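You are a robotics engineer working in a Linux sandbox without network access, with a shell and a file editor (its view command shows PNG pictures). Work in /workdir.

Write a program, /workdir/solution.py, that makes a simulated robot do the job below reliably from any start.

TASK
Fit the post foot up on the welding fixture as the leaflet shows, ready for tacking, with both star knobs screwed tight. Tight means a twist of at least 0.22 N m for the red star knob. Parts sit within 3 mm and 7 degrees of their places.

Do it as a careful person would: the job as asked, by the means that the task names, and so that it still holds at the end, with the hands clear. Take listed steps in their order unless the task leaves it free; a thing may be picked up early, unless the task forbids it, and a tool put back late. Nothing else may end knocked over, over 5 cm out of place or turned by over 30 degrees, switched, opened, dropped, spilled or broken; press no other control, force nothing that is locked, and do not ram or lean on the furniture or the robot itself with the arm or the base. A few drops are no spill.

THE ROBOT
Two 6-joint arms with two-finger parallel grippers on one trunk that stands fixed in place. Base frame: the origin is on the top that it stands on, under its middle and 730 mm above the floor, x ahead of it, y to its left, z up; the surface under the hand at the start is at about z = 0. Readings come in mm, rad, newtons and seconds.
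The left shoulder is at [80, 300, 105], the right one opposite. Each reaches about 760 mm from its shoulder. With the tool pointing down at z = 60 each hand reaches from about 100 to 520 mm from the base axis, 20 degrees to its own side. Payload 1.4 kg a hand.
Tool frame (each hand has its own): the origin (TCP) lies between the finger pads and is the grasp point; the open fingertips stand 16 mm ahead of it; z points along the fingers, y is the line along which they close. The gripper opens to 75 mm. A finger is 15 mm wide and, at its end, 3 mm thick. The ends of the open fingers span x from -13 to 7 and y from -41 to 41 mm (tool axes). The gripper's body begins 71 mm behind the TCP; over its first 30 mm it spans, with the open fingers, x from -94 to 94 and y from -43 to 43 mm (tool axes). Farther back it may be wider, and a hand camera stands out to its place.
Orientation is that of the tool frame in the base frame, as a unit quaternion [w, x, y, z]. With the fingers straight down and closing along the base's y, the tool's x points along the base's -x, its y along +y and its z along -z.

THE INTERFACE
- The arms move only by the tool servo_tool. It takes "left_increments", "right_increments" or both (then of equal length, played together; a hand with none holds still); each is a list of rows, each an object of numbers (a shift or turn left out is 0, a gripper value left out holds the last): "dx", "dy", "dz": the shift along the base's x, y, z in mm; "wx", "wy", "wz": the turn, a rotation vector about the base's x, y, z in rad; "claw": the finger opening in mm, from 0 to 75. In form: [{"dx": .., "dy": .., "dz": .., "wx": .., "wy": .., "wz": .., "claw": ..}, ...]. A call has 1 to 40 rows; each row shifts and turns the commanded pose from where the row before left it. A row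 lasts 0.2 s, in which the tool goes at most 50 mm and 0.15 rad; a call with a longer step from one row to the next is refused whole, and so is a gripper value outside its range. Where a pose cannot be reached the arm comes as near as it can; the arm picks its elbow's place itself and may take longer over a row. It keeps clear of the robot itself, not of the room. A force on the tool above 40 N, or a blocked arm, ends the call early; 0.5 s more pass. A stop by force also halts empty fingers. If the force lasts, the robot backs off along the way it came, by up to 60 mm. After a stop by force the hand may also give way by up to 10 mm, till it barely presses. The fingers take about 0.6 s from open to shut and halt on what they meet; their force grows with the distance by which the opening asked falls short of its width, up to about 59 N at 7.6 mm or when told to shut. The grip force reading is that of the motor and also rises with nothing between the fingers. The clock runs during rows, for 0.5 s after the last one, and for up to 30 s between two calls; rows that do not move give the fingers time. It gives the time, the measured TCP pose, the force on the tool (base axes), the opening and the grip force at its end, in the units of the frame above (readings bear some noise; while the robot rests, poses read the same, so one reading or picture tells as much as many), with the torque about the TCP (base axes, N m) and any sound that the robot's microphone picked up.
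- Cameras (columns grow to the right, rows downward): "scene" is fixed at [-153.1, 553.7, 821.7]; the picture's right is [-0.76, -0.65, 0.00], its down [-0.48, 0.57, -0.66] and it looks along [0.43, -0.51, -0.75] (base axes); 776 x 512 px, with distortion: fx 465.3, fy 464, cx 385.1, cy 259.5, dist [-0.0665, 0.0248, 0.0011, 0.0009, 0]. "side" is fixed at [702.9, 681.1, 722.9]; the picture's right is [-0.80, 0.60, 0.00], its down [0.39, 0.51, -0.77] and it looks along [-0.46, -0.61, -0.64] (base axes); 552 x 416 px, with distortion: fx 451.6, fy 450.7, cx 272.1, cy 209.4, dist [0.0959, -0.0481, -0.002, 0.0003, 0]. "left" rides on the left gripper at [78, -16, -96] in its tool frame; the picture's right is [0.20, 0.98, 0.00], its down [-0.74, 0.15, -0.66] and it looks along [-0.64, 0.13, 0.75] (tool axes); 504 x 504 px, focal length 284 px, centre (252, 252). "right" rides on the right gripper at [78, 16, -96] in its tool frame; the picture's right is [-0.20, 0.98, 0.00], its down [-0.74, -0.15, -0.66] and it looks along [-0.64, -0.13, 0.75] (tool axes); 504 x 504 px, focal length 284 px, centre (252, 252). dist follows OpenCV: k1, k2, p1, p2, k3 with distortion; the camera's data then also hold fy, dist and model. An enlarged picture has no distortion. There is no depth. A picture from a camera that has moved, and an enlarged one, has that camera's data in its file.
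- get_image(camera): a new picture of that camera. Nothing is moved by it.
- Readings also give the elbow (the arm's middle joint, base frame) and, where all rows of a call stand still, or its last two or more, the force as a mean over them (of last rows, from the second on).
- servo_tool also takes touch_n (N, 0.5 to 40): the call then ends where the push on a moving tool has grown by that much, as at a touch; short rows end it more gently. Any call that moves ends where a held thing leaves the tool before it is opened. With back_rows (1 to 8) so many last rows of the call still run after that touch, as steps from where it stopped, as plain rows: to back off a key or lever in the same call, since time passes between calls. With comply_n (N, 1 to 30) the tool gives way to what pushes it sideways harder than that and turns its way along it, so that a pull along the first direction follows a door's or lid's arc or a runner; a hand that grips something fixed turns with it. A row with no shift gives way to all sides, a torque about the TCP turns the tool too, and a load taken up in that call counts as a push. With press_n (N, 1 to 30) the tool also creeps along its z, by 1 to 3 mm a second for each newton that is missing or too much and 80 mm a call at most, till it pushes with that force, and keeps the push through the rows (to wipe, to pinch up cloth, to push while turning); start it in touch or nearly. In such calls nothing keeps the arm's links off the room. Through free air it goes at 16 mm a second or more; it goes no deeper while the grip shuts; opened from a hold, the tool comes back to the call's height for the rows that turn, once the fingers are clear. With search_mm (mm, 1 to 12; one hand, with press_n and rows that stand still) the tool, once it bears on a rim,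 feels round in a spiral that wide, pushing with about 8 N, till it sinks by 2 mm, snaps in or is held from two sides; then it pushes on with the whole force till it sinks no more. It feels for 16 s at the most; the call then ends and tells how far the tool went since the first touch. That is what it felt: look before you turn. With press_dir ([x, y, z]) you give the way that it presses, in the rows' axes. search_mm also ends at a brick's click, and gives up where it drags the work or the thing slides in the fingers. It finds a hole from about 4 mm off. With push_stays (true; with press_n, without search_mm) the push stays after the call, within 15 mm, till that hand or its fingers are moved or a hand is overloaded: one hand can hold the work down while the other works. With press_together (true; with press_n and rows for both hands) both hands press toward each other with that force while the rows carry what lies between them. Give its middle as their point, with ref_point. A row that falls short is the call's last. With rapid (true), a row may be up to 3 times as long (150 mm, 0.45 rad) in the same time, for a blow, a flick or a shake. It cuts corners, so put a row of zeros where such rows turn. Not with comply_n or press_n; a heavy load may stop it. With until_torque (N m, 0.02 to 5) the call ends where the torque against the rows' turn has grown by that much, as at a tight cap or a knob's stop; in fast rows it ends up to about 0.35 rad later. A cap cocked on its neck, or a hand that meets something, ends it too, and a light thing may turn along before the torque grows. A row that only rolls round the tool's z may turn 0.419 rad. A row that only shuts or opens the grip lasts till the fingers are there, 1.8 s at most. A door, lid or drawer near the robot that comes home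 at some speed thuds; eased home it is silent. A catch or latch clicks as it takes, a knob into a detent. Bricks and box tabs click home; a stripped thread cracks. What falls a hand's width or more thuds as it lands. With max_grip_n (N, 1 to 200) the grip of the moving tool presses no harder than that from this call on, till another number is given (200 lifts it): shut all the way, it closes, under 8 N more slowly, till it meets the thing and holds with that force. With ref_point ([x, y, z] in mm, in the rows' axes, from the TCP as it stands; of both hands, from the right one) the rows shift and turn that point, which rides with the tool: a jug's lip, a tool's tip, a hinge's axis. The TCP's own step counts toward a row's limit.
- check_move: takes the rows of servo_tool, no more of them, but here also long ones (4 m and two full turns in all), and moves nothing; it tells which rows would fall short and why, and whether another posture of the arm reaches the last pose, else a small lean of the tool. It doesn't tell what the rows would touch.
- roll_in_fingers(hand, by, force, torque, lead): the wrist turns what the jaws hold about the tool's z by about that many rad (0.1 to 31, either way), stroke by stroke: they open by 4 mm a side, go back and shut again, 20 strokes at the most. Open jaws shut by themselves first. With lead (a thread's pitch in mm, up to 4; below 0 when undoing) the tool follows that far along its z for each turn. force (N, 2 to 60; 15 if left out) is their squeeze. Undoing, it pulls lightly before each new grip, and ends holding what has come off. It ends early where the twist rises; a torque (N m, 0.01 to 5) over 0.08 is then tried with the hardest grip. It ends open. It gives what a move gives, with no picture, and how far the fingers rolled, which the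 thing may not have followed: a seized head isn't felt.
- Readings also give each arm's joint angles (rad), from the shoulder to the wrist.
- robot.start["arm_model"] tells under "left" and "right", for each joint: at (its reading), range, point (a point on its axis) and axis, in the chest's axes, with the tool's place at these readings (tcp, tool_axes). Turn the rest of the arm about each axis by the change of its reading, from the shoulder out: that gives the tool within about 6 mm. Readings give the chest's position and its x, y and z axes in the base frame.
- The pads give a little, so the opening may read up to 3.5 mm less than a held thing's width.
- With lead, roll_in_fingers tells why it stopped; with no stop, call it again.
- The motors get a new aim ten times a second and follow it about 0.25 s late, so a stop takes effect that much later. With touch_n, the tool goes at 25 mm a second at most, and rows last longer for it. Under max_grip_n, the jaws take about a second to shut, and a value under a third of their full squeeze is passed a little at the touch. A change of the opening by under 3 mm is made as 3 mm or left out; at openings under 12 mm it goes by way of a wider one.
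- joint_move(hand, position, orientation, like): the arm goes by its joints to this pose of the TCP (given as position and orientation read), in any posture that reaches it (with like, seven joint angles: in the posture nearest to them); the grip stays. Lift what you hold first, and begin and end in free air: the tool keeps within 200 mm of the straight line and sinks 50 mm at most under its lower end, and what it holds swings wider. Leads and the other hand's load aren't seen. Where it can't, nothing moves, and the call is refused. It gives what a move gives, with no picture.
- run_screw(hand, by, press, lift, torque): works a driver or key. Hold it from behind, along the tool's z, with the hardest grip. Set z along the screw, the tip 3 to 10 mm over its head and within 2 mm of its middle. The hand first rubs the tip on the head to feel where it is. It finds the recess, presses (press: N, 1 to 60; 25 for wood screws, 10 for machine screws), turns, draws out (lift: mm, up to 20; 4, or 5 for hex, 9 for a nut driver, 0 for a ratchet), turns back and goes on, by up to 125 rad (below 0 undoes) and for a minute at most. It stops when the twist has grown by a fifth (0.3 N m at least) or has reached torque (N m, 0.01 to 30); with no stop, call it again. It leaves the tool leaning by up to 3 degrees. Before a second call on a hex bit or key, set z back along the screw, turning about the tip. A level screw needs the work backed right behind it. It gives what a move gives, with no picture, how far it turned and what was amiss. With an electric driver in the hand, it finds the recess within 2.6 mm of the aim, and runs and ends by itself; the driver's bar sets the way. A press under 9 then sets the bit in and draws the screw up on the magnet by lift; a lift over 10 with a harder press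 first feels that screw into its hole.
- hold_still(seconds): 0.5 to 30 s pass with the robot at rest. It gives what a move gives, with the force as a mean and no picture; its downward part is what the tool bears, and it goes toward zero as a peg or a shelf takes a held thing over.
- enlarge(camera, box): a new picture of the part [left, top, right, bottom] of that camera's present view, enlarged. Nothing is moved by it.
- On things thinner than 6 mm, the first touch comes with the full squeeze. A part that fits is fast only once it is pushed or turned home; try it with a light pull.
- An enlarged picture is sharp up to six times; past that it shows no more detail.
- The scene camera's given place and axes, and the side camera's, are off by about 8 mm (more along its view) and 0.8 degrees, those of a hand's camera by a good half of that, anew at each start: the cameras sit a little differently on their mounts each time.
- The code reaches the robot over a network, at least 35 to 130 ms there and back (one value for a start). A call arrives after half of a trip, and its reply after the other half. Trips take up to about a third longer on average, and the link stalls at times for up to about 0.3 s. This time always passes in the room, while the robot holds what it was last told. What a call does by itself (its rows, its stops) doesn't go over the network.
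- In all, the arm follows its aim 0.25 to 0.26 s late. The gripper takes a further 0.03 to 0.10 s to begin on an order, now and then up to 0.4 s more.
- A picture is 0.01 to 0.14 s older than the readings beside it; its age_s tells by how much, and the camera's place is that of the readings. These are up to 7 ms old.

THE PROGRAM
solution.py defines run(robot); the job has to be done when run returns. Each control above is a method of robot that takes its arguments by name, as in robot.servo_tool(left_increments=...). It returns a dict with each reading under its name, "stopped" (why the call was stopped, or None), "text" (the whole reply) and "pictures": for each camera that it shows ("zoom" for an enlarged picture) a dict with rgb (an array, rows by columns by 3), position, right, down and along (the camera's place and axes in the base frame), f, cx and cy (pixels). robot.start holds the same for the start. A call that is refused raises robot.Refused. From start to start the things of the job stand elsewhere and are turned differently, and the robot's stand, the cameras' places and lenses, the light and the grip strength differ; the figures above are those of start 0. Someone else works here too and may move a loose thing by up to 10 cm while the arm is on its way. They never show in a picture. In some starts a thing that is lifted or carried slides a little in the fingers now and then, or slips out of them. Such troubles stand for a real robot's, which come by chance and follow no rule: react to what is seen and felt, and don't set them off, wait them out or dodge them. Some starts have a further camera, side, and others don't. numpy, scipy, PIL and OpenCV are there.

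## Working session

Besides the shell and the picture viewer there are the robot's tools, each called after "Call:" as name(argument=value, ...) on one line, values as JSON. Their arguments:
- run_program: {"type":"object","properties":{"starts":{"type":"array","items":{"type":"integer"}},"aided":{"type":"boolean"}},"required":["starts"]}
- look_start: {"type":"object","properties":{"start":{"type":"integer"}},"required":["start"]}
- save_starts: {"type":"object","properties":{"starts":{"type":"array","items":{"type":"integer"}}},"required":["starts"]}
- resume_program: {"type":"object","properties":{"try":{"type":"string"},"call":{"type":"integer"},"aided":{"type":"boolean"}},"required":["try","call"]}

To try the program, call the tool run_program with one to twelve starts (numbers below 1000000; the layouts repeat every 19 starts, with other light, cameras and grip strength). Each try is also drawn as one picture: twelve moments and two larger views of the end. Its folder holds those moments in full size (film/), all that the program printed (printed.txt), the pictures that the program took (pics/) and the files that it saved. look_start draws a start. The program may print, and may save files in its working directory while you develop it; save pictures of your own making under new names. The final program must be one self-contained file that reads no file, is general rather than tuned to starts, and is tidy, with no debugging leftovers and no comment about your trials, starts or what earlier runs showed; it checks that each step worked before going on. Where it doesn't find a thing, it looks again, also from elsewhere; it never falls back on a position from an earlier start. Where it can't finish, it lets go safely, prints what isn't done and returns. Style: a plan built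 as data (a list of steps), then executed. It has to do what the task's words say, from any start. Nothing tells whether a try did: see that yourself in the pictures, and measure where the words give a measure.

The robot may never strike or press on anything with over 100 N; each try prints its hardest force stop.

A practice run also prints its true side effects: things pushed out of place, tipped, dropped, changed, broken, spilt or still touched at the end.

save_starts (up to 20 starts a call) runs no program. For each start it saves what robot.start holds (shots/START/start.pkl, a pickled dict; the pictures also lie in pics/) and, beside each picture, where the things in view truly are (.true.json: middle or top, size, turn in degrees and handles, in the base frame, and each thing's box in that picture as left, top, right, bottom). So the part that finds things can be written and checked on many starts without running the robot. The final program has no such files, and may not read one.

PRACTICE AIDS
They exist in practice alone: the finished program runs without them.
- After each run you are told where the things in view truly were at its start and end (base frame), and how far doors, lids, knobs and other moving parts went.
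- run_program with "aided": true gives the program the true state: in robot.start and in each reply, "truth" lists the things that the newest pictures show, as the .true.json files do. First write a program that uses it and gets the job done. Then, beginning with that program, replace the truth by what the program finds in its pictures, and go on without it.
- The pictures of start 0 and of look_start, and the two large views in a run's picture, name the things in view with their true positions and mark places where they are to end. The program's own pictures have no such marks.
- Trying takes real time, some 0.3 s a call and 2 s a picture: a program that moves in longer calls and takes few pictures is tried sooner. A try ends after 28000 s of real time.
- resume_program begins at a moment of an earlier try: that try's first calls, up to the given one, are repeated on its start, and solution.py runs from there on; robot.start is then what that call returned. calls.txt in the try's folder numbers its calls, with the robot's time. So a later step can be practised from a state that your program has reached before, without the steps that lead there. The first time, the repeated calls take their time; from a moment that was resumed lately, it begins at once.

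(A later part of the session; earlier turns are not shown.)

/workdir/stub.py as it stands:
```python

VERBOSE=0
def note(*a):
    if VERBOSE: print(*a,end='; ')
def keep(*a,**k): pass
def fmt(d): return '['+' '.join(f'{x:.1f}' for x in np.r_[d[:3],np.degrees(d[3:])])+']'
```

```bash
cd /workdir && wc -l src/*.py && cat mk.sh && cat build.py
```

```text
   119 src/a_math.py
    59 src/b_kin.py
   148 src/c_shape.py
   208 src/d_parts.py
   255 src/e_vision.py
   112 src/f_world.py
   342 src/g_arm.py
   261 src/h_survey.py
   325 src/i_find.py
   211 src/j_plan.py
    27 src/k_steps.py
   444 src/l_work.py
    21 src/m_main.py
  2532 total
#!/bin/bash
# mk.sh UPTO [try stepindex]
if [ -n "$2" ]; then echo "RESUME=('$2',$3); UPTO=$1" > opt.py; else echo "RESUME=None; UPTO=$1" > opt.py; fi
python3 build.py z devlog.py dev.py opt.py && python3 -c "
import solution,pickle
if solution.RESUME and not solution.RESUME[0].startswith('014'): print('call',pickle.load(open('runs/$2/ckpt.pkl','rb'))[${3:-0}][0])"; rm -f notes.txt
import glob,sys
def build(extra=(),out='solution.py',upto='z'):
    fs=[f for f in sorted(glob.glob('src/*.py')) if f[4]<=upto]
    open(out,'w').write(''.join(open(f).read() for f in fs+list(extra)))
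if __name__=='__main__':
    build(sys.argv[2:],upto=sys.argv[1]); build(['stub.py'],out='core.py')
```

```bash
cd /workdir && cat src/h_survey.py src/i_find.py
```

```text
# ---------------------------------------------------------------- calibration and survey

RINGS = np.array([(-30, -30, 0), (30, -30, 0), (30, 30, 0), (-30, 30, 0), (0, -60, 0), (0, 60, 0)], float)
LANDMARKS = [(FIXTURE, SAME), (FURNITURE, SAME), (stock_shape(), SAME)]
CAMERA_NOISE = spread(.45, .14)


def lever(offset):
    """Turns a nudge of one pose into the same motion as a nudge of a pose that far from it."""
    A = np.eye(6)
    A[:3, 3:] = np.cross(np.eye(3), offset).T
    return A


def resect(view, points, uv, start, covariance):
    """The pose near start that brings the points to those pixels, and its covariance."""
    T, prior = start, np.linalg.inv(covariance)
    for _ in range(4):
        here = view.pixels(apply(T, points)).ravel()
        J = np.array([view.pixels(apply(nudge(T, d), points)).ravel() - here for d in np.eye(6) * 1e-4]).T * 1e4
        H = J.T @ J + prior
        T = nudge(T, np.linalg.solve(H, J.T @ (uv.ravel() - here) + prior @ gap(T, start)))
    return T, np.linalg.inv(H)


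def find_rings(view):
    """The fixture as fitted from its white and yellow rings on, if the picture shows them."""
    x, y = np.meshgrid(np.arange(60, 620, 1.5), np.arange(-520, 520, 1.5), indexing="ij")
    grey = cv2.cvtColor(view.rgb, cv2.COLOR_RGB2GRAY).astype(np.float32)
    flat = np.sqrt(sample(grey, view.pixels(np.dstack([x, y, np.full(x.shape, DECK)]))))
    on, off = (np.sort([np.roll(flat, tuple((offset / 1.5).round().astype(int)), (0, 1))
                        for offset in circle(radius, sides=10)], 0) for radius in (6.8, 13))
    ringed = on[1] - np.maximum(flat, off[-2])
    peaks = np.argwhere((ringed > .5) & (ringed == cv2.dilate(ringed, np.ones((11, 11)))))
    peaks = tuple(peaks[np.argsort(-ringed[tuple(peaks.T)])[:16]].T)
    model, spots, found = RINGS @ [1, 1j, 0], x[peaks] + 1j * y[peaks], []
    for (a, b), (i, j) in itertools.product(itertools.combinations(spots, 2), itertools.permutations(range(4), 2)):
        factor = (b - a) / (model[j] - model[i])
        if abs(abs(factor) - 1) < .22 and factor.real > .5:
            centre = a - factor * model[i]
            misses = np.abs(centre + factor * model[:, None] - spots)
            near = misses.min(1) < 8
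            if near.sum() >= 5:
                found.append((np.minimum(misses.min(1), 8).sum(), centre, factor, near, spots[misses.argmin(1)[near]]))
    if not found:
        return Fit(SAME)
    _, centre, factor, near, spots = min(found, key=lambda entry: entry[0])
    uv = view.pixels(np.c_[spots.real, spots.imag, np.full(len(spots), DECK)])
    T = shift(centre.real, centre.imag, DECK) @ turn(EZ, np.angle(factor, deg=True))
    T, covariance = resect(view, RINGS[near], uv, T, spread([40, 40, 25], 3.5))
    rough = locate([view], LANDMARKS[:1], T, 2 * covariance + spread(.7, .2), tries=5)
    return refine([view], LANDMARKS, rough.T, rough.T, 2 * covariance, (4, 3))


class Calibration:
    """Finds both arms' errors and the fixture's place from pictures of the fixture and of the fingers."""

    def __init__(self, arms, world):
        self.arms, self.world, self.first = arms, world, world.fixture
        self.sightings, self.count = [], len(ERROR_SPREAD)
        self.prior = np.diag(1 / np.r_[ERROR_SPREAD, ERROR_SPREAD, 40, 40, .2] ** 2)
        self.x, self.covariance = np.zeros(len(self.prior)), np.linalg.inv(self.prior)

    def jacobian(self, arm, q):
        """The camera's pose, and its nudge against the fixture for each unknown."""
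        camera, own = arm.camera_jacobian(q)
        J, first = np.zeros((6, len(self.x))), self.arms.index(arm) * self.count
        J[:, first:first + self.count] = own
        J[:, -3:] = -lever(camera[:3, 3] - self.world.fixture[:3, 3])[:, [0, 1, 5]]
        return camera, J

    def doubt(self, arm, q):
        J = self.jacobian(arm, q)[1]
        return J @ self.covariance @ J.T + CAMERA_NOISE

    def add(self, view):
        """Learn from this picture, if it shows the fixture or its furniture well."""
        F = self.world.fixture
        A = lever(F[:3, 3] - view.eye)
        doubt = A @ self.doubt(view.arm, view.q) @ A.T
        fit = find_rings(view) if np.trace(doubt[:2, :2]) > 20 else Fit(F)
        if fit.share < .6 and np.trace(doubt[:2, :2]) < 200:
            fit = locate([view], LANDMARKS, F, 2 * doubt)
        if fit.share < .6 or fit.length < 450:
            return False
        information = A.T @ fit.information @ A
        self.sightings.append((view.arm, view.q, inv(fit.T) @ view.T,
                               np.linalg.solve(np.eye(6) + information @ CAMERA_NOISE, information)))
        self.solve()
        return True

    def solve(self):
        for _ in range(3):
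            H, g = self.prior.copy(), -self.prior @ self.x
            for arm, q, camera, information in self.sightings:
                modelled, J = self.jacobian(arm, q)
                miss = gap(modelled, self.world.fixture @ camera)
                weight = 1 if len(self.sightings) < 12 else min(1, 25 / (miss @ information @ miss + 1e-9)) ** .5
                H, g = H + weight * J.T @ information @ J, g + weight * J.T @ information @ miss
            self.covariance = np.linalg.inv(H)
            self.x = self.x + self.covariance @ g
            self.world.set_fixture(nudge(self.first, np.r_[self.x[-3:-1], 0, 0, 0, self.x[-1]]))
            for i, arm in enumerate(self.arms):
                arm.set_errors(self.x[i * self.count:(i + 1) * self.count])


def lookouts():
    """High postures from which a hand's camera looks down on the table."""
    planar = []
    for radius, tilt in itertools.product((150, 220, 300, 370), (0, 14)):
        column = joints("left", np.array([shift(60 + radius, 300, z) @ turn(EY, -tilt) @ DOWN for z in range(180, 110, -5)]))
        planar += list(column[slack(column) > .1][:1, 1:4])
    wrists = [(0, 0)] + [(side * s, roll * s) for s in (1, -1) for side, roll in ((0, 45), (0, 90), (-25, 80), (-45, 90), (20, 80))]
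    return np.array([[yaw * DEG, *bends, side * DEG, roll * DEG] for bends in planar for yaw in range(-105, 106, 15)
                     for side, roll in wrists])


def in_sight(cameras, points, farthest=420):
    """For each camera pose and point, whether the point shows above the fingers, large and not too slantwise."""
    offsets = (points - cameras[:, None, :3, 3]).astype(np.float32)
    local, distance = offsets @ cameras[:, :3, :3].astype(np.float32), np.linalg.norm(offsets, axis=-1)
    across, down = local[..., 0] / local[..., 2], local[..., 1] / local[..., 2]
    inside = (local[..., 2] > 0) & (np.abs(across) < .8) & (down > -.8) & (down < -.08)
    return inside & (distance < farthest) & (-offsets[..., 2] > .55 * distance)


class Survey:
    """Chooses and takes the pictures that calibrate the arms and show the table."""

    def __init__(self, arms, world):
        self.arms, self.world, self.views, self.calibration = arms, world, [], None
        self.lookouts = lookouts()

    def free_lookouts(self, arm, floor=105):
        """The lookouts at which the hand is clear of all known things and above any loose part."""
        q = self.lookouts
        points = apply(arm.tool(q), hand_points(arm.hand, 75)[0][::3])
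        clear = (points[..., 2] > np.maximum(self.world.relief().height(points) + 30, floor)).all(1)
        clear &= (points[..., 1] * SIDE[arm.hand] > -120).all(1) & (q[:, 0] * SIDE[arm.hand] > -80 * DEG)
        return q[clear][arm.room(q[clear], 75, self.world.relief(), spare=2) == 3]

    def take(self, choices, point=None, span=None):
        """Pictures from those of the chosen (arm, posture) pairs that can be got to."""
        views = []
        for arm, q in choices:
            with contextlib.suppress(Blocked):
                arm.other.withdraw()
            with contextlib.suppress(Blocked):
                arm.travel(q, claw=75, landing=True)
                views.append(arm.look(point, span))
        return views

    def find_fixture(self):
        for (yaw, radius), arm in itertools.product(((-42, 190), (-15, 190), (-60, 215), (-35, 250)), self.arms):
            T = pose(shoulder(arm.hand)) @ turn(EZ, yaw * SIDE[arm.hand]) @ shift(radius, 0, 150) @ DOWN
            for view in self.take([(arm, arm.solve(T))]):
                fit = find_rings(view)
                if fit.share > .6:
                    self.world.set_fixture(shift(*fit.T[:2, 3], DECK) @ turn(EZ, rotvec(fit.T[:3, :3])[2] / DEG))
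                    self.calibration = Calibration(self.arms, self.world)
                    self.learn(view)
                    return
        raise Trouble("the fixture was not found")

    def calibrate(self, arm, count=7):
        """Look at the rings first, then at the landmarks from the postures that teach the most."""
        calibration, F, q = self.calibration, self.world.fixture, self.free_lookouts(arm)
        cameras = arm.tool(q) @ arm.mount
        marks = apply(F, np.r_[FIXTURE.samples[::25, :3], FURNITURE.samples[::25, :3]])
        shown = in_sight(cameras, marks).mean(1)
        slant = unit(cameras[:, :3, 3] - F[:3, 3])[:, 2]
        ringed = in_sight(cameras, apply(F, 1.7 * RINGS), 600).mean(1) + slant
        fresh = np.ones(len(q), bool)
        for attempt in range(3 * count):
            learned = sum(sighting[0] is arm for sighting in calibration.sightings)
            if learned == count or attempt > 2 * count and learned > 3:
                return
            merit = np.where(fresh, ringed if learned < 3 or attempt > 1.5 * count else shown, -1)
            choices = np.argsort(-merit)[:(1, 15, 15, 120)[min(learned, 3)]]
            best = max(choices, key=lambda i: np.linalg.slogdet(calibration.doubt(arm, q[i]))[1])
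            fresh &= np.abs(q - q[best]).max(1) > .3
            self.learn(*self.take([(arm, q[best])]))
        raise Trouble(f"the {arm.hand} arm could not be calibrated")

    def cover(self, points, times=2, known=()):
        """New pictures, so that with the known ones each point of the table is seen that many times."""
        choices = [(arm, q) for arm in self.arms for q in self.free_lookouts(arm)]
        cameras = np.array([arm.tool(q) @ arm.mount for arm, q in choices])
        shown = in_sight(cameras, points)
        needed = times - sum(in_sight(view.T[None], points)[0].astype(int) for view in known) + np.zeros(len(points), int)
        chosen = []
        while True:
            gains = shown @ np.maximum(needed, 0).astype(np.float32)
            best = int(np.argmax(gains))
            if gains[best] < max(1, len(points) / 70):
                break
            chosen.append(choices[best])
            needed = needed - shown[best]
            shown[np.linalg.norm(cameras[:, :3, 3] - cameras[best, :3, 3], axis=1) < 60] = False
        chosen.sort(key=lambda choice: (choice[0].hand, choice[1][0] * SIDE[choice[0].hand]))
        return self.take(chosen)

    def learn(self, *views):
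        """Keep the pictures, calibrate with them and give all kept ones their new camera poses."""
        for view in views:
            self.views.append(view)
            self.calibration.add(view)
        for view in self.views:
            view.T = view.arm.tool(view.q) @ view.arm.mount

    def table(self, step=25.):
        points, usable = table_grid(self.world, step)
        return points[usable]

    def explore(self):
        """Calibrate the arms and find the fixture, the leaflet and the parts."""
        world = self.world
        self.find_fixture()
        guess = world.add(leaflet_shape(720), world.fixture @ shift(190, -20, -DECK), name="leaflet")
        for arm in self.arms:
            self.calibrate(arm)
        self.learn(*self.cover(self.table(), 2, self.views))
        world.things.remove(guess)
        world.add(LEAFLET, find_leaflet(self.views, world).T, name="leaflet")
        self.learn(*self.cover(self.table(), 2, self.views))
        missing = find_racked(self.views, world)
        if not find_loose(self.views, world, missing + LOOSE, self.close_ups):
            world.unseen = 60.
        self.views.clear()

    def close_ups(self, point, span, count=3):
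        """Enlarged pictures of one place from different sides."""
        choices = [(arm, q) for arm in self.arms for q in self.free_lookouts(arm)]
        cameras = np.array([arm.tool(q) @ arm.mount for arm, q in choices])
        around = point + np.c_[circle(span / 3, sides=6), np.zeros(6)]
        sights, views = unit(cameras[:, :3, 3] - point), []
        worth = in_sight(cameras, around, 520).mean(1) ** 2 * (1.2 - np.abs(sights[:, 2] - .85)) ** 2
        for _ in range(count):
            best = int(np.argmax(worth))
            if worth[best] > .1:
                views += self.take([choices[best]], point, span)
            worth *= np.clip(np.linalg.norm(sights - sights[best], axis=1) * 1.6, 0, 1)
        return views

    def search(self, kind, *trail):
        """Look for a part along its trail, which is where it was last and where it came from, then farther and farther off."""
        points, views, stages = self.table(), [], [(None, (), 2), (None, (), 4)]
        if trail:
            last, back = trail[0], (trail[-1] - trail[0]) * [1, 1, 0]
            along = [last + unit(back) * min(way, norm(back)) for way in (0, 60, 120)]
            around = last + np.c_[circle(85, sides=6), np.zeros(6)]
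            stages = [((last, 150), along, 2), ((last, 280), around, 2), (None, (), 3)]
        for within, places, times in stages:
            area = points[np.linalg.norm((points - within[0])[:, :2], axis=1) < within[1]] if within else points
            views += self.cover(area, times, views)
            places = [np.r_[place[:2], self.world.relief().ground(place) / 2 + 12] for place in places]
            if not find_loose(views, self.world, [kind], self.close_ups, within, places):
                return self.world.things[-1]
        raise Missing(f"no {kind.name} was found")


# ---------------------------------------------------------------- finding the parts

RACKED = [(SOLE, shift(115, -255, -10)), (CROWN, shift(115, -395, -10))] + [
    (kind, shift(x, y, z)) for x in (-33, 23) for kind, y, z in ((CHEEK, -265, -6), (WEB, -343, -18), (GUSSET, -414, -6))]
LOOSE = [KNOB, KNOB, STRAP, STRAP, POST, POST, PIN, PIN, PIPE, BAR, BAR]
SWEEP = 55.


def best_views(views, point, count):
    """The views that show the point largest, from different sides."""
    around = point + np.r_[np.c_[circle(12, sides=6), np.full(6, 6)], [[0, 0, 12]]]
    worth = np.array([view.sees(around).mean() * view.scale(point) for view in views])
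    sights, chosen = unit([view.eye - point for view in views]), []
    while len(chosen) < count and worth.max() > .3:
        best = int(np.argmax(worth))
        chosen.append(views[best])
        worth *= np.clip(np.linalg.norm(sights - sights[best], axis=1) * 1.5, .4, 1)
        worth[best] = 0
    return chosen


def evidence(view, colour, world):
    """For each pixel, whether it shows an unknown thing of that colour (None is grey), and whether it can tell."""
< truncated lines 287-320 >
...parts = [(thing.shape, settle_on(world.unveil([view], thing), thing.kind, thing.T, spread(1.5, 1.5)).T)
                 for thing in world.things if thing.kind and view.covers(thing.middle, -80)]
        known = self.drawn([(thing.shape, thing.T) for thing in world.cell[:2]] + parts)
        screens = [(thing.shape, thing.T, 6.) for thing in world.things if not thing.kind and thing not in world.cell[:2]]
        shown = grown(view.sharp(.8, 1.4, 2.5), 1) & ~grown(known, 1.5 + 1.1 * self.scale(self.on_level(self.centre, 20.)))
        self.remaining = [slope * shown[..., None] for slope in view.slopes()]
        self.open = ~self.hidden(view.hands + screens)[..., None]

    def slopes(self):
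        return self.remaining

    @functools.lru_cache(8)
    def grain(self, sigma):
        return super().grain(sigma) * self.open


def grown(mask, radius):
    return cv2.distanceTransform((~mask).astype(np.uint8), cv2.DIST_L2, 5) <= radius


def table_grid(world, step):
    """Points over the table, 9 mm above the furniture and the fitted parts, and which of them a hand can get to."""
    x, y = np.meshgrid(np.arange(-40, 680, step), np.arange(-760, 800, step), indexing="ij")
    points = np.dstack([x, y, np.zeros(x.shape)])
    free = Relief([thing for thing in world.things if not thing.kind]).ground(points) < 31
    points[..., 2] = Relief([thing for thing in world.things if not thing.kind or thing.step]).ground(points) + 9
    local = apply(inv(world.fixture), points)
    reach = np.min([np.linalg.norm(points[..., :2] - shoulder(hand)[:2], axis=2) for hand in SIDE], 0)
    free |= (np.abs(local[..., :2]) < 110).all(-1)
    return points, (np.abs(local[..., 1]) < 605) & (local[..., 0] > -365) & free & (reach < 620) & (reach > 55)


def suspects(views, colour, world):
    """Patches of the table where most views show an unknown thing of that colour, the largest first."""
    points, usable = table_grid(world, 3.)
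    votes, voters = np.zeros((2, usable.sum()))
    for view in views:
        shown, tells = view.odd = evidence(view, colour, world)
        uv = view.pixels(points[usable])
        weight = np.minimum(view.f / np.linalg.norm(points[usable] - view.eye, axis=1), 1.5) ** 2
        votes += weight * sample(shown.astype(np.float32), uv)
        voters += weight * sample(tells.astype(np.float32), uv)
    marked = np.zeros(usable.shape, np.uint8)
    marked[usable] = votes > .55 * voters + .12
    count, labels = cv2.connectedComponents(cv2.morphologyEx(marked, cv2.MORPH_CLOSE, np.ones((3, 3))))
    patches = [points[labels == label] for label in range(1, count)]
    return sorted((patch for patch in patches if len(patch) >= 6), key=len, reverse=True)


def backing(views, kind, T):
    """How much of a part at this pose lies on what the views show as unknown."""
    points, votes, voters = apply(T, kind.core), 0, 0
    for view in views:
        uv = view.pixels(points[view.sees(points)])
        votes, voters = (total + sample(mask.astype(np.float32), uv).sum() for total, mask in zip((votes, voters), view.odd))
    return votes / (voters + .1 * len(points))


def misfit(views, kind, T, world, backed=True):
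    """How far a part at this pose is from being borne by something, outside all things and, if asked, on something unknown."""
    middle, core, skin = (apply(T, points) for points in (kind.shape.middle, kind.core, kind.skin))
    near = [thing for thing in world.things if norm(thing.middle - middle) < thing.shape.radius + kind.shape.radius + 20]
    inside, touch = (np.min([points[:, 2]] + [thing.shape.distance(apply(inv(thing.T), points)) for thing in near], 0)
                     for points in (core, skin))
    return (.5 * max(.8 - backing(views, kind, T) if backed else 0, 0) + (1.2 if backed else .5) * np.mean(inside < -1)
            + .04 * max(touch.min() - 4, -skin[:, 2].min() - 3, 0))


def rate(views, kind, fit, world):
    """Give a fit its merit, by the edges found and by how likely its pose is."""
    scale = sum(view.scale(apply(fit.T, kind.shape.middle)) for view in views)
    fit.merit = fit.share + .08 * math.log(fit.length / scale / 135 + .01) - .006 * fit.surprise - misfit(views, kind, fit.T, world)
    return fit


def best_shift(views, kind, T, spots):
    """The score and pose of the best of the shifts of T."""
    nudges = np.c_[spots, np.zeros((len(spots), 6 - spots.shape[1]))]
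    score = sum(Outline(view, [(kind.shape, SAME)], T, 70).scores(T, nudges, 2.2 * view.scale(T[:3, 3])) for view in views)
    return score.max(), nudge(T, nudges[np.argmax(score)])


def guesses(views, kind, rest, place, spots):
    """For each turn of a part that rests so on a level, the score and pose of its best shift from the place."""
    repeats = len(kind.symmetries) if abs(rest[2, 2]) > .99 else 1
    for yaw in range(0, 360 // repeats, 15 if kind.shape.radius < 50 else 8):
        T = turn(EZ, yaw) @ rest
        yield best_shift(views, kind, pose(place - apply(T, kind.shape.middle) * [1, 1, 0]) @ T, spots)


def top(scored, count):
    return sorted(scored, key=lambda pair: -pair[0])[:count]


def floors(patch):
    """The middle of the patch on each of the levels that a thing may rest on there."""
    levels = np.unique((np.percentile(patch[:, 2] - 9, [10, 80]) / 8).round() * 8)
    return [np.r_[patch.mean(0)[:2], level] for level in levels]


def identify(views, kind, patch, world):
    """The pose in which a part of this kind, resting on the patch, best fits the views."""
    views, doubt, fits = best_views(views, patch.mean(0), 4), spread(2.5, [5, 5, 6]), []
    spots = np.unique((patch[:, None, :2] + circle(4, sides=4) - patch.mean(0)[:2]).reshape(-1, 2) // 3.5, axis=0) * 3.5 + 1.75
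    for place, rest in itertools.product(floors(patch), kind.rests) if views else ():
        for _, T in top(guesses(views[:3], kind, rest, place, spots[::len(spots) // 250 + 1]), 3):
            fits.append(rate(views, kind, settle_on(views, kind, T, doubt), world))
    for fit in sorted(fits, key=lambda fit: -fit.merit)[:2]:
        T = best_shift(views[:3], kind, fit.T, disc(.7 * kind.shape.radius, 2.))[1]
        if norm(gap(fit.T, T)) > 3:
            fits.append(rate(views, kind, settle_on(views, kind, T, doubt), world))
    return max(fits, key=lambda fit: fit.merit, default=Fit(SAME))


def disc(radius, step):
    """A grid of level shifts within the radius."""
    spots = np.array(list(itertools.product(np.arange(-radius, radius, step), repeat=2)))
    return spots[np.linalg.norm(spots, axis=1) < radius]


def examine(views, kind, centre, world):
    """The pose of a part near the centre, however it lies, that best fits enlarged pictures. Poses that suit
    one picture are moved along its line of sight to where they suit all."""
    spots, scored, fits = centre[:2] + disc(SWEEP, 3.), [], []
    spots = np.c_[spots, Relief([thing for thing in world.things if not thing.kind or thing.step]).ground(spots)]
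    for view in views:
        view.blockers = []
    for view in views:
        busy = cv2.GaussianBlur(np.linalg.norm(view.grain(1.), axis=2), (0, 0), .5 * kind.shape.radius * view.scale(centre))
        busy = np.max([sample(busy, view.pixels(spots + EZ * height)) for height in (4, .6 * kind.shape.radius)], 0)
        near = spots[np.argsort(-busy)[:450]]
        poses = [pair for rest in kind.rests + kind.tumbles for pair in guesses([view], kind, rest, near.mean(0), near - near.mean(0))]
        for _, T in top(poses, 200):
            scored.append(best_shift(views, kind, T, np.outer(np.arange(-24, 40, 2.5), unit(view.eye - apply(T, kind.shape.middle)))))
    world.unveil(views)
    rough = [settle_on(views, kind, T, spread(2.5, 7), 2) for _, T in top(scored, 50)]
    for _, fit in top([(fit.share * fit.length, fit) for fit in rough], 4):
        fit = settle_on(views, kind, fit.T, spread(1.5, 3))
        each = [settle_on([view], kind, fit.T, spread(2, 1.2)) for view in views]
        length = sum(one.length for one in each) + 1
        fit.share = length / (sum(one.length / max(one.share, .05) for one in each) + 1)
        size = length / sum(view.scale(centre) for view in views) / (6 * kind.shape.radius)
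        fit.merit = math.sqrt(fit.share * min(size, 1)) - misfit(views, kind, fit.T, world, bool(kind.colour))
        fits.append(fit)
    return max(fits, key=lambda fit: fit.merit)


def settle_on(views, kind, T, doubt, tries=3):
    """Fit a part near the pose T; its doubt is about its middle, and a round part keeps its turn."""
    middle = pose(kind.shape.middle)
    if kind.round:
        keep = np.eye(6) - .98 * np.outer(*[np.r_[0, 0, 0, T[:3, 2]]] * 2)
        doubt = keep @ doubt @ keep.T
    fit = locate(views, [(kind.shape, inv(middle))], T @ middle, doubt, tries)
    fit.surprise, fit.T = surprise(fit.T, T @ middle, doubt), fit.T @ inv(middle)
    return fit


def levelled(kind, T, relief, eye):
    """The pose near T, and in line with it from the eye, in which the part rests on a level top; None if it leans."""
    turns = yaws(360) if kind.round else kind.symmetries
    ups = (turns[:, None, :3, :3] @ kind.ups[:, :, None]).reshape(-1, 3) @ T[:3, :3].T
    up, middle = ups[np.argmax(ups[:, 2])], apply(T, kind.shape.middle)
    level = pose(middle, align(up, EZ)) @ pose(-middle) @ T
    lowest, sight = apply(level, kind.shape.corners)[:, 2].min(), unit(eye - middle)
    height = lowest - relief.ground(middle)
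    rests = up[2] > math.cos(9 * DEG) and (-5 < height < 8 or lowest < 0)
    return pose(-height * sight / max(sight[2], .5)) @ level if rests else None


def fit_free(views, kind, fit, relief):
    """The fit of a free part, put level if the views allow that."""
    level = levelled(kind, fit.T, relief, np.mean([view.eye for view in views], 0))
    flat = fit if level is None else settle_on(views, kind, level, spread([2.5, 2.5, .04], [.05, .05, 4]))
    return flat if flat.share > fit.share - .12 else fit


def rest_fits(view, kind, middle, relief):
    """Fits of a part in each of the ways it can rest, at the place where the view shows its middle."""
    ground = relief.ground(middle)
    for rest in kind.rests:
        place = np.r_[view.on_level(view.pixels(middle), ground + apply(rest, kind.shape.middle)[2])[:2], ground]
        for _, T in top(guesses([view], kind, rest, place, disc(14, 2.)), 2):
            yield settle_on([view], kind, T, spread([2.5, 2.5, 1.5], [1.5, 1.5, 5]))


def pegs_up(view, T):
    """Whether a near view shows pegs standing on top of a bar that lies level at the pose T."""
    return locate([view], [(PEGS, SAME)], T @ shift(z=14) @ turn(EX, 180) if T[2, 2] > 0 else T, spread(1.2, 1.)).share > .39


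def find_leaflet(views, world):
    foot = apply(world.fixture, [(240, y, 20 - DECK) for y in range(-330, 331, 30)])
    views = sorted(world.unveil(views), key=lambda view: -view.sees(foot).sum())[:7]
    fits = [locate(views, [(LEAFLET, SAME)], world.fixture @ shift(240, y, -DECK), spread([25, 18, .5], [.2, .6, 4.5]))
            for y in range(-160, 161, 40)]
    return max(fits, key=lambda fit: fit.share * fit.length ** .3)


def find_racked(views, world):
    """Look for the plates in their holders; the kinds of those that are not there."""
    things, missing = [world.add(kind.shape, world.fixture @ place, kind) for kind, place in RACKED], []
    for thing in things:
        doubt = spread([6, 6, 1], [.5, .5, 4]) if thing.kind in (SOLE, CROWN) else spread(1, 1.2)
        fit = settle_on(best_views(world.unveil(views, thing), thing.middle, 4), thing.kind, thing.T, doubt)
        thing.T, thing.depth, thing.merit = fit.T, 12. * (thing.kind not in (SOLE, CROWN)), fit.share
        if fit.share < .4:
            world.things.remove(thing)
            missing.append(thing.kind)
    return missing


def find_loose(views, world, wanted, close_ups, within=None, places=()):
    """Look all over the views for parts of the wanted kinds, then closer where in doubt and at the places;
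    the kinds not found. Patches have to be within a (point, radius), if one is given."""
    wanted = list(wanted)

    def kinds():
        return [kind for kind in dict.fromkeys(wanted) if kind.colour == colour]

    def best(method, views, where):
        return max(((method(world.unveil(views), kind, where, world), kind) for kind in kinds()), key=lambda pair: pair[0].merit)

    def accept(views, count, fit, kind):
        views = best_views(world.unveil(views), apply(fit.T, kind.shape.middle), count) or views
        fit = fit_free(views, kind, settle_on(views, kind, fit.T, spread(1.5, 2)), world.relief())
        thing = world.add(kind.shape, fit.T, kind)
        thing.depth = min(max(world.relief(thing).ground(thing.middle) - apply(fit.T, kind.skin)[:, 2].min(), 0), 56)
        wanted.remove(kind)
        note("found", kind.name, thing.middle.round(), thing.T[2, 2].round(2))

    def look_closer(centre):
        closer = close_ups(centre, 2 * max(kind.shape.radius for kind in kinds()) + 2 * SWEEP)
        for view in closer if colour else ():
            view.odd = evidence(view, colour, world)
        if len(closer) > 1:
            fit, kind = best(examine, [Unexplained(view, world) for view in closer], centre)
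            note("closer", "all", kind.name, centre.round(), round(fit.share, 2), round(fit.merit, 2))
            if fit.merit > .5:
                accept(closer, 1, fit, kind)
            keep(closer, [(kind.shape, fit.T)], patch=centre[None])

    def remoteness(patch):
        return norm((patch.mean(0) - within[0])[:2]) if within else 0

    for colour in dict.fromkeys(kind.colour for kind in sorted(wanted, key=lambda kind: not kind.colour)):
        patches, doubtful = [patch for patch in suspects(views, colour, world) if not within or remoteness(patch) < within[1]], []
        patches.sort(key=lambda patch: (remoteness(patch) + 20) * (1 + (patch[0, 0] < 30)) / len(patch) ** .3)
        patches = patches[:14]
        while patches and kinds():
            patch = patches.pop(0)
            fit, kind = best(identify, views, patch)
            note("patch", len(patch), patch.mean(0).round(), kind.name.split()[-1], round(fit.merit, 2))
            if fit.merit > (.5 if colour else .7):
                accept(views, 3, fit, kind)
            elif fit.merit > (.3 if colour else .5):
                look_closer(apply(fit.T, kind.shape.middle))
            else:
                doubtful.append((fit.merit, patch.mean(0)))
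            rest = patch[world.things[-1].shape.distance(apply(inv(world.things[-1].T), patch)) > 12]
            patches += [rest] * (20 < len(rest) < len(patch))
        centres = []
        for centre in [*places] + [centre for _, centre in top(doubtful, 4)]:
            if kinds() and all(norm((centre - other)[:2]) > .65 * SWEEP for other in centres):
                look_closer(centre)
                centres.append(centre)
    return wanted
```

```bash
cd /workdir && sed -n 20,62p src/i_find.py
```

```text
        worth[best] = 0
    return chosen


def evidence(view, colour, world):
    """For each pixel, whether it shows an unknown thing of that colour (None is grey), and whether it can tell."""
    if view.bare is None:
        view.bare = ~view.hidden(view.hands)
    fitted = [thing for thing in world.things if thing.step]
    unlike = [thing for thing in fitted if not colour or thing.kind.colour != colour and (thing.kind, colour) != (KNOB, YELLOW)]
    screens = [(thing.shape, thing.T, 14. if thing.shape is LEAFLET else 2.) for thing in world.things if thing not in world.cell[:2] + unlike]
    tells = view.bare & ~view.hidden(screens)
    if colour:
        return view.coloured(colour) & tells, tells
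    view.blockers = view.hands
    known = view.drawn([(thing.shape, thing.T) for thing in world.cell[:2] + fitted])
    known |= np.any([view.coloured(other) for other in (GREEN, YELLOW, BLUE, RED)], 0)
    edges = view.sharp(3, 1.5, 2) & tells & ~grown(known, 4)
    return ~grown(~grown(edges, 10), 10) & tells & ~view.coloured(WOOD), tells


def bearings(view, world, without=None):
    """Put the camera where the fixture and what stands on it show it to be; the motion that undoes this."""
    F, fitted = world.fixture, [thing for thing in world.things if thing.step and thing is not without]
    group = LANDMARKS + [(thing.shape, inv(F) @ thing.T) for thing in fitted]
    A = lever(F[:3, 3] - view.eye)
    fit = locate(world.unveil([view], *world.cell[:2], *fitted), group, F, A @ spread(1.2, .3) @ A.T)
    drift = fit.T @ inv(F) if fit.share > .4 else SAME
    view.T = inv(drift) @ view.T
    note("bear", round(fit.share, 2), round(fit.length))
    return drift


class Unexplained(View):
    """A view with only those sharp edges that no known thing accounts for; the leaflet's drawings draw no guess."""

    def __init__(self, view, world):
        bearings(view, world)
        vars(self).update(vars(view), blockers=view.hands)
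        parts = [(thing.shape, settle_on(world.unveil([view], thing), thing.kind, thing.T, spread(1.5, 1.5)).T)
                 for thing in world.things if thing.kind and view.covers(thing.middle, -80)]
        known = self.drawn([(thing.shape, thing.T) for thing in world.cell[:2]] + parts)
        screens = [(thing.shape, thing.T, 6.) for thing in world.things if not thing.kind and thing not in world.cell[:2]]
```

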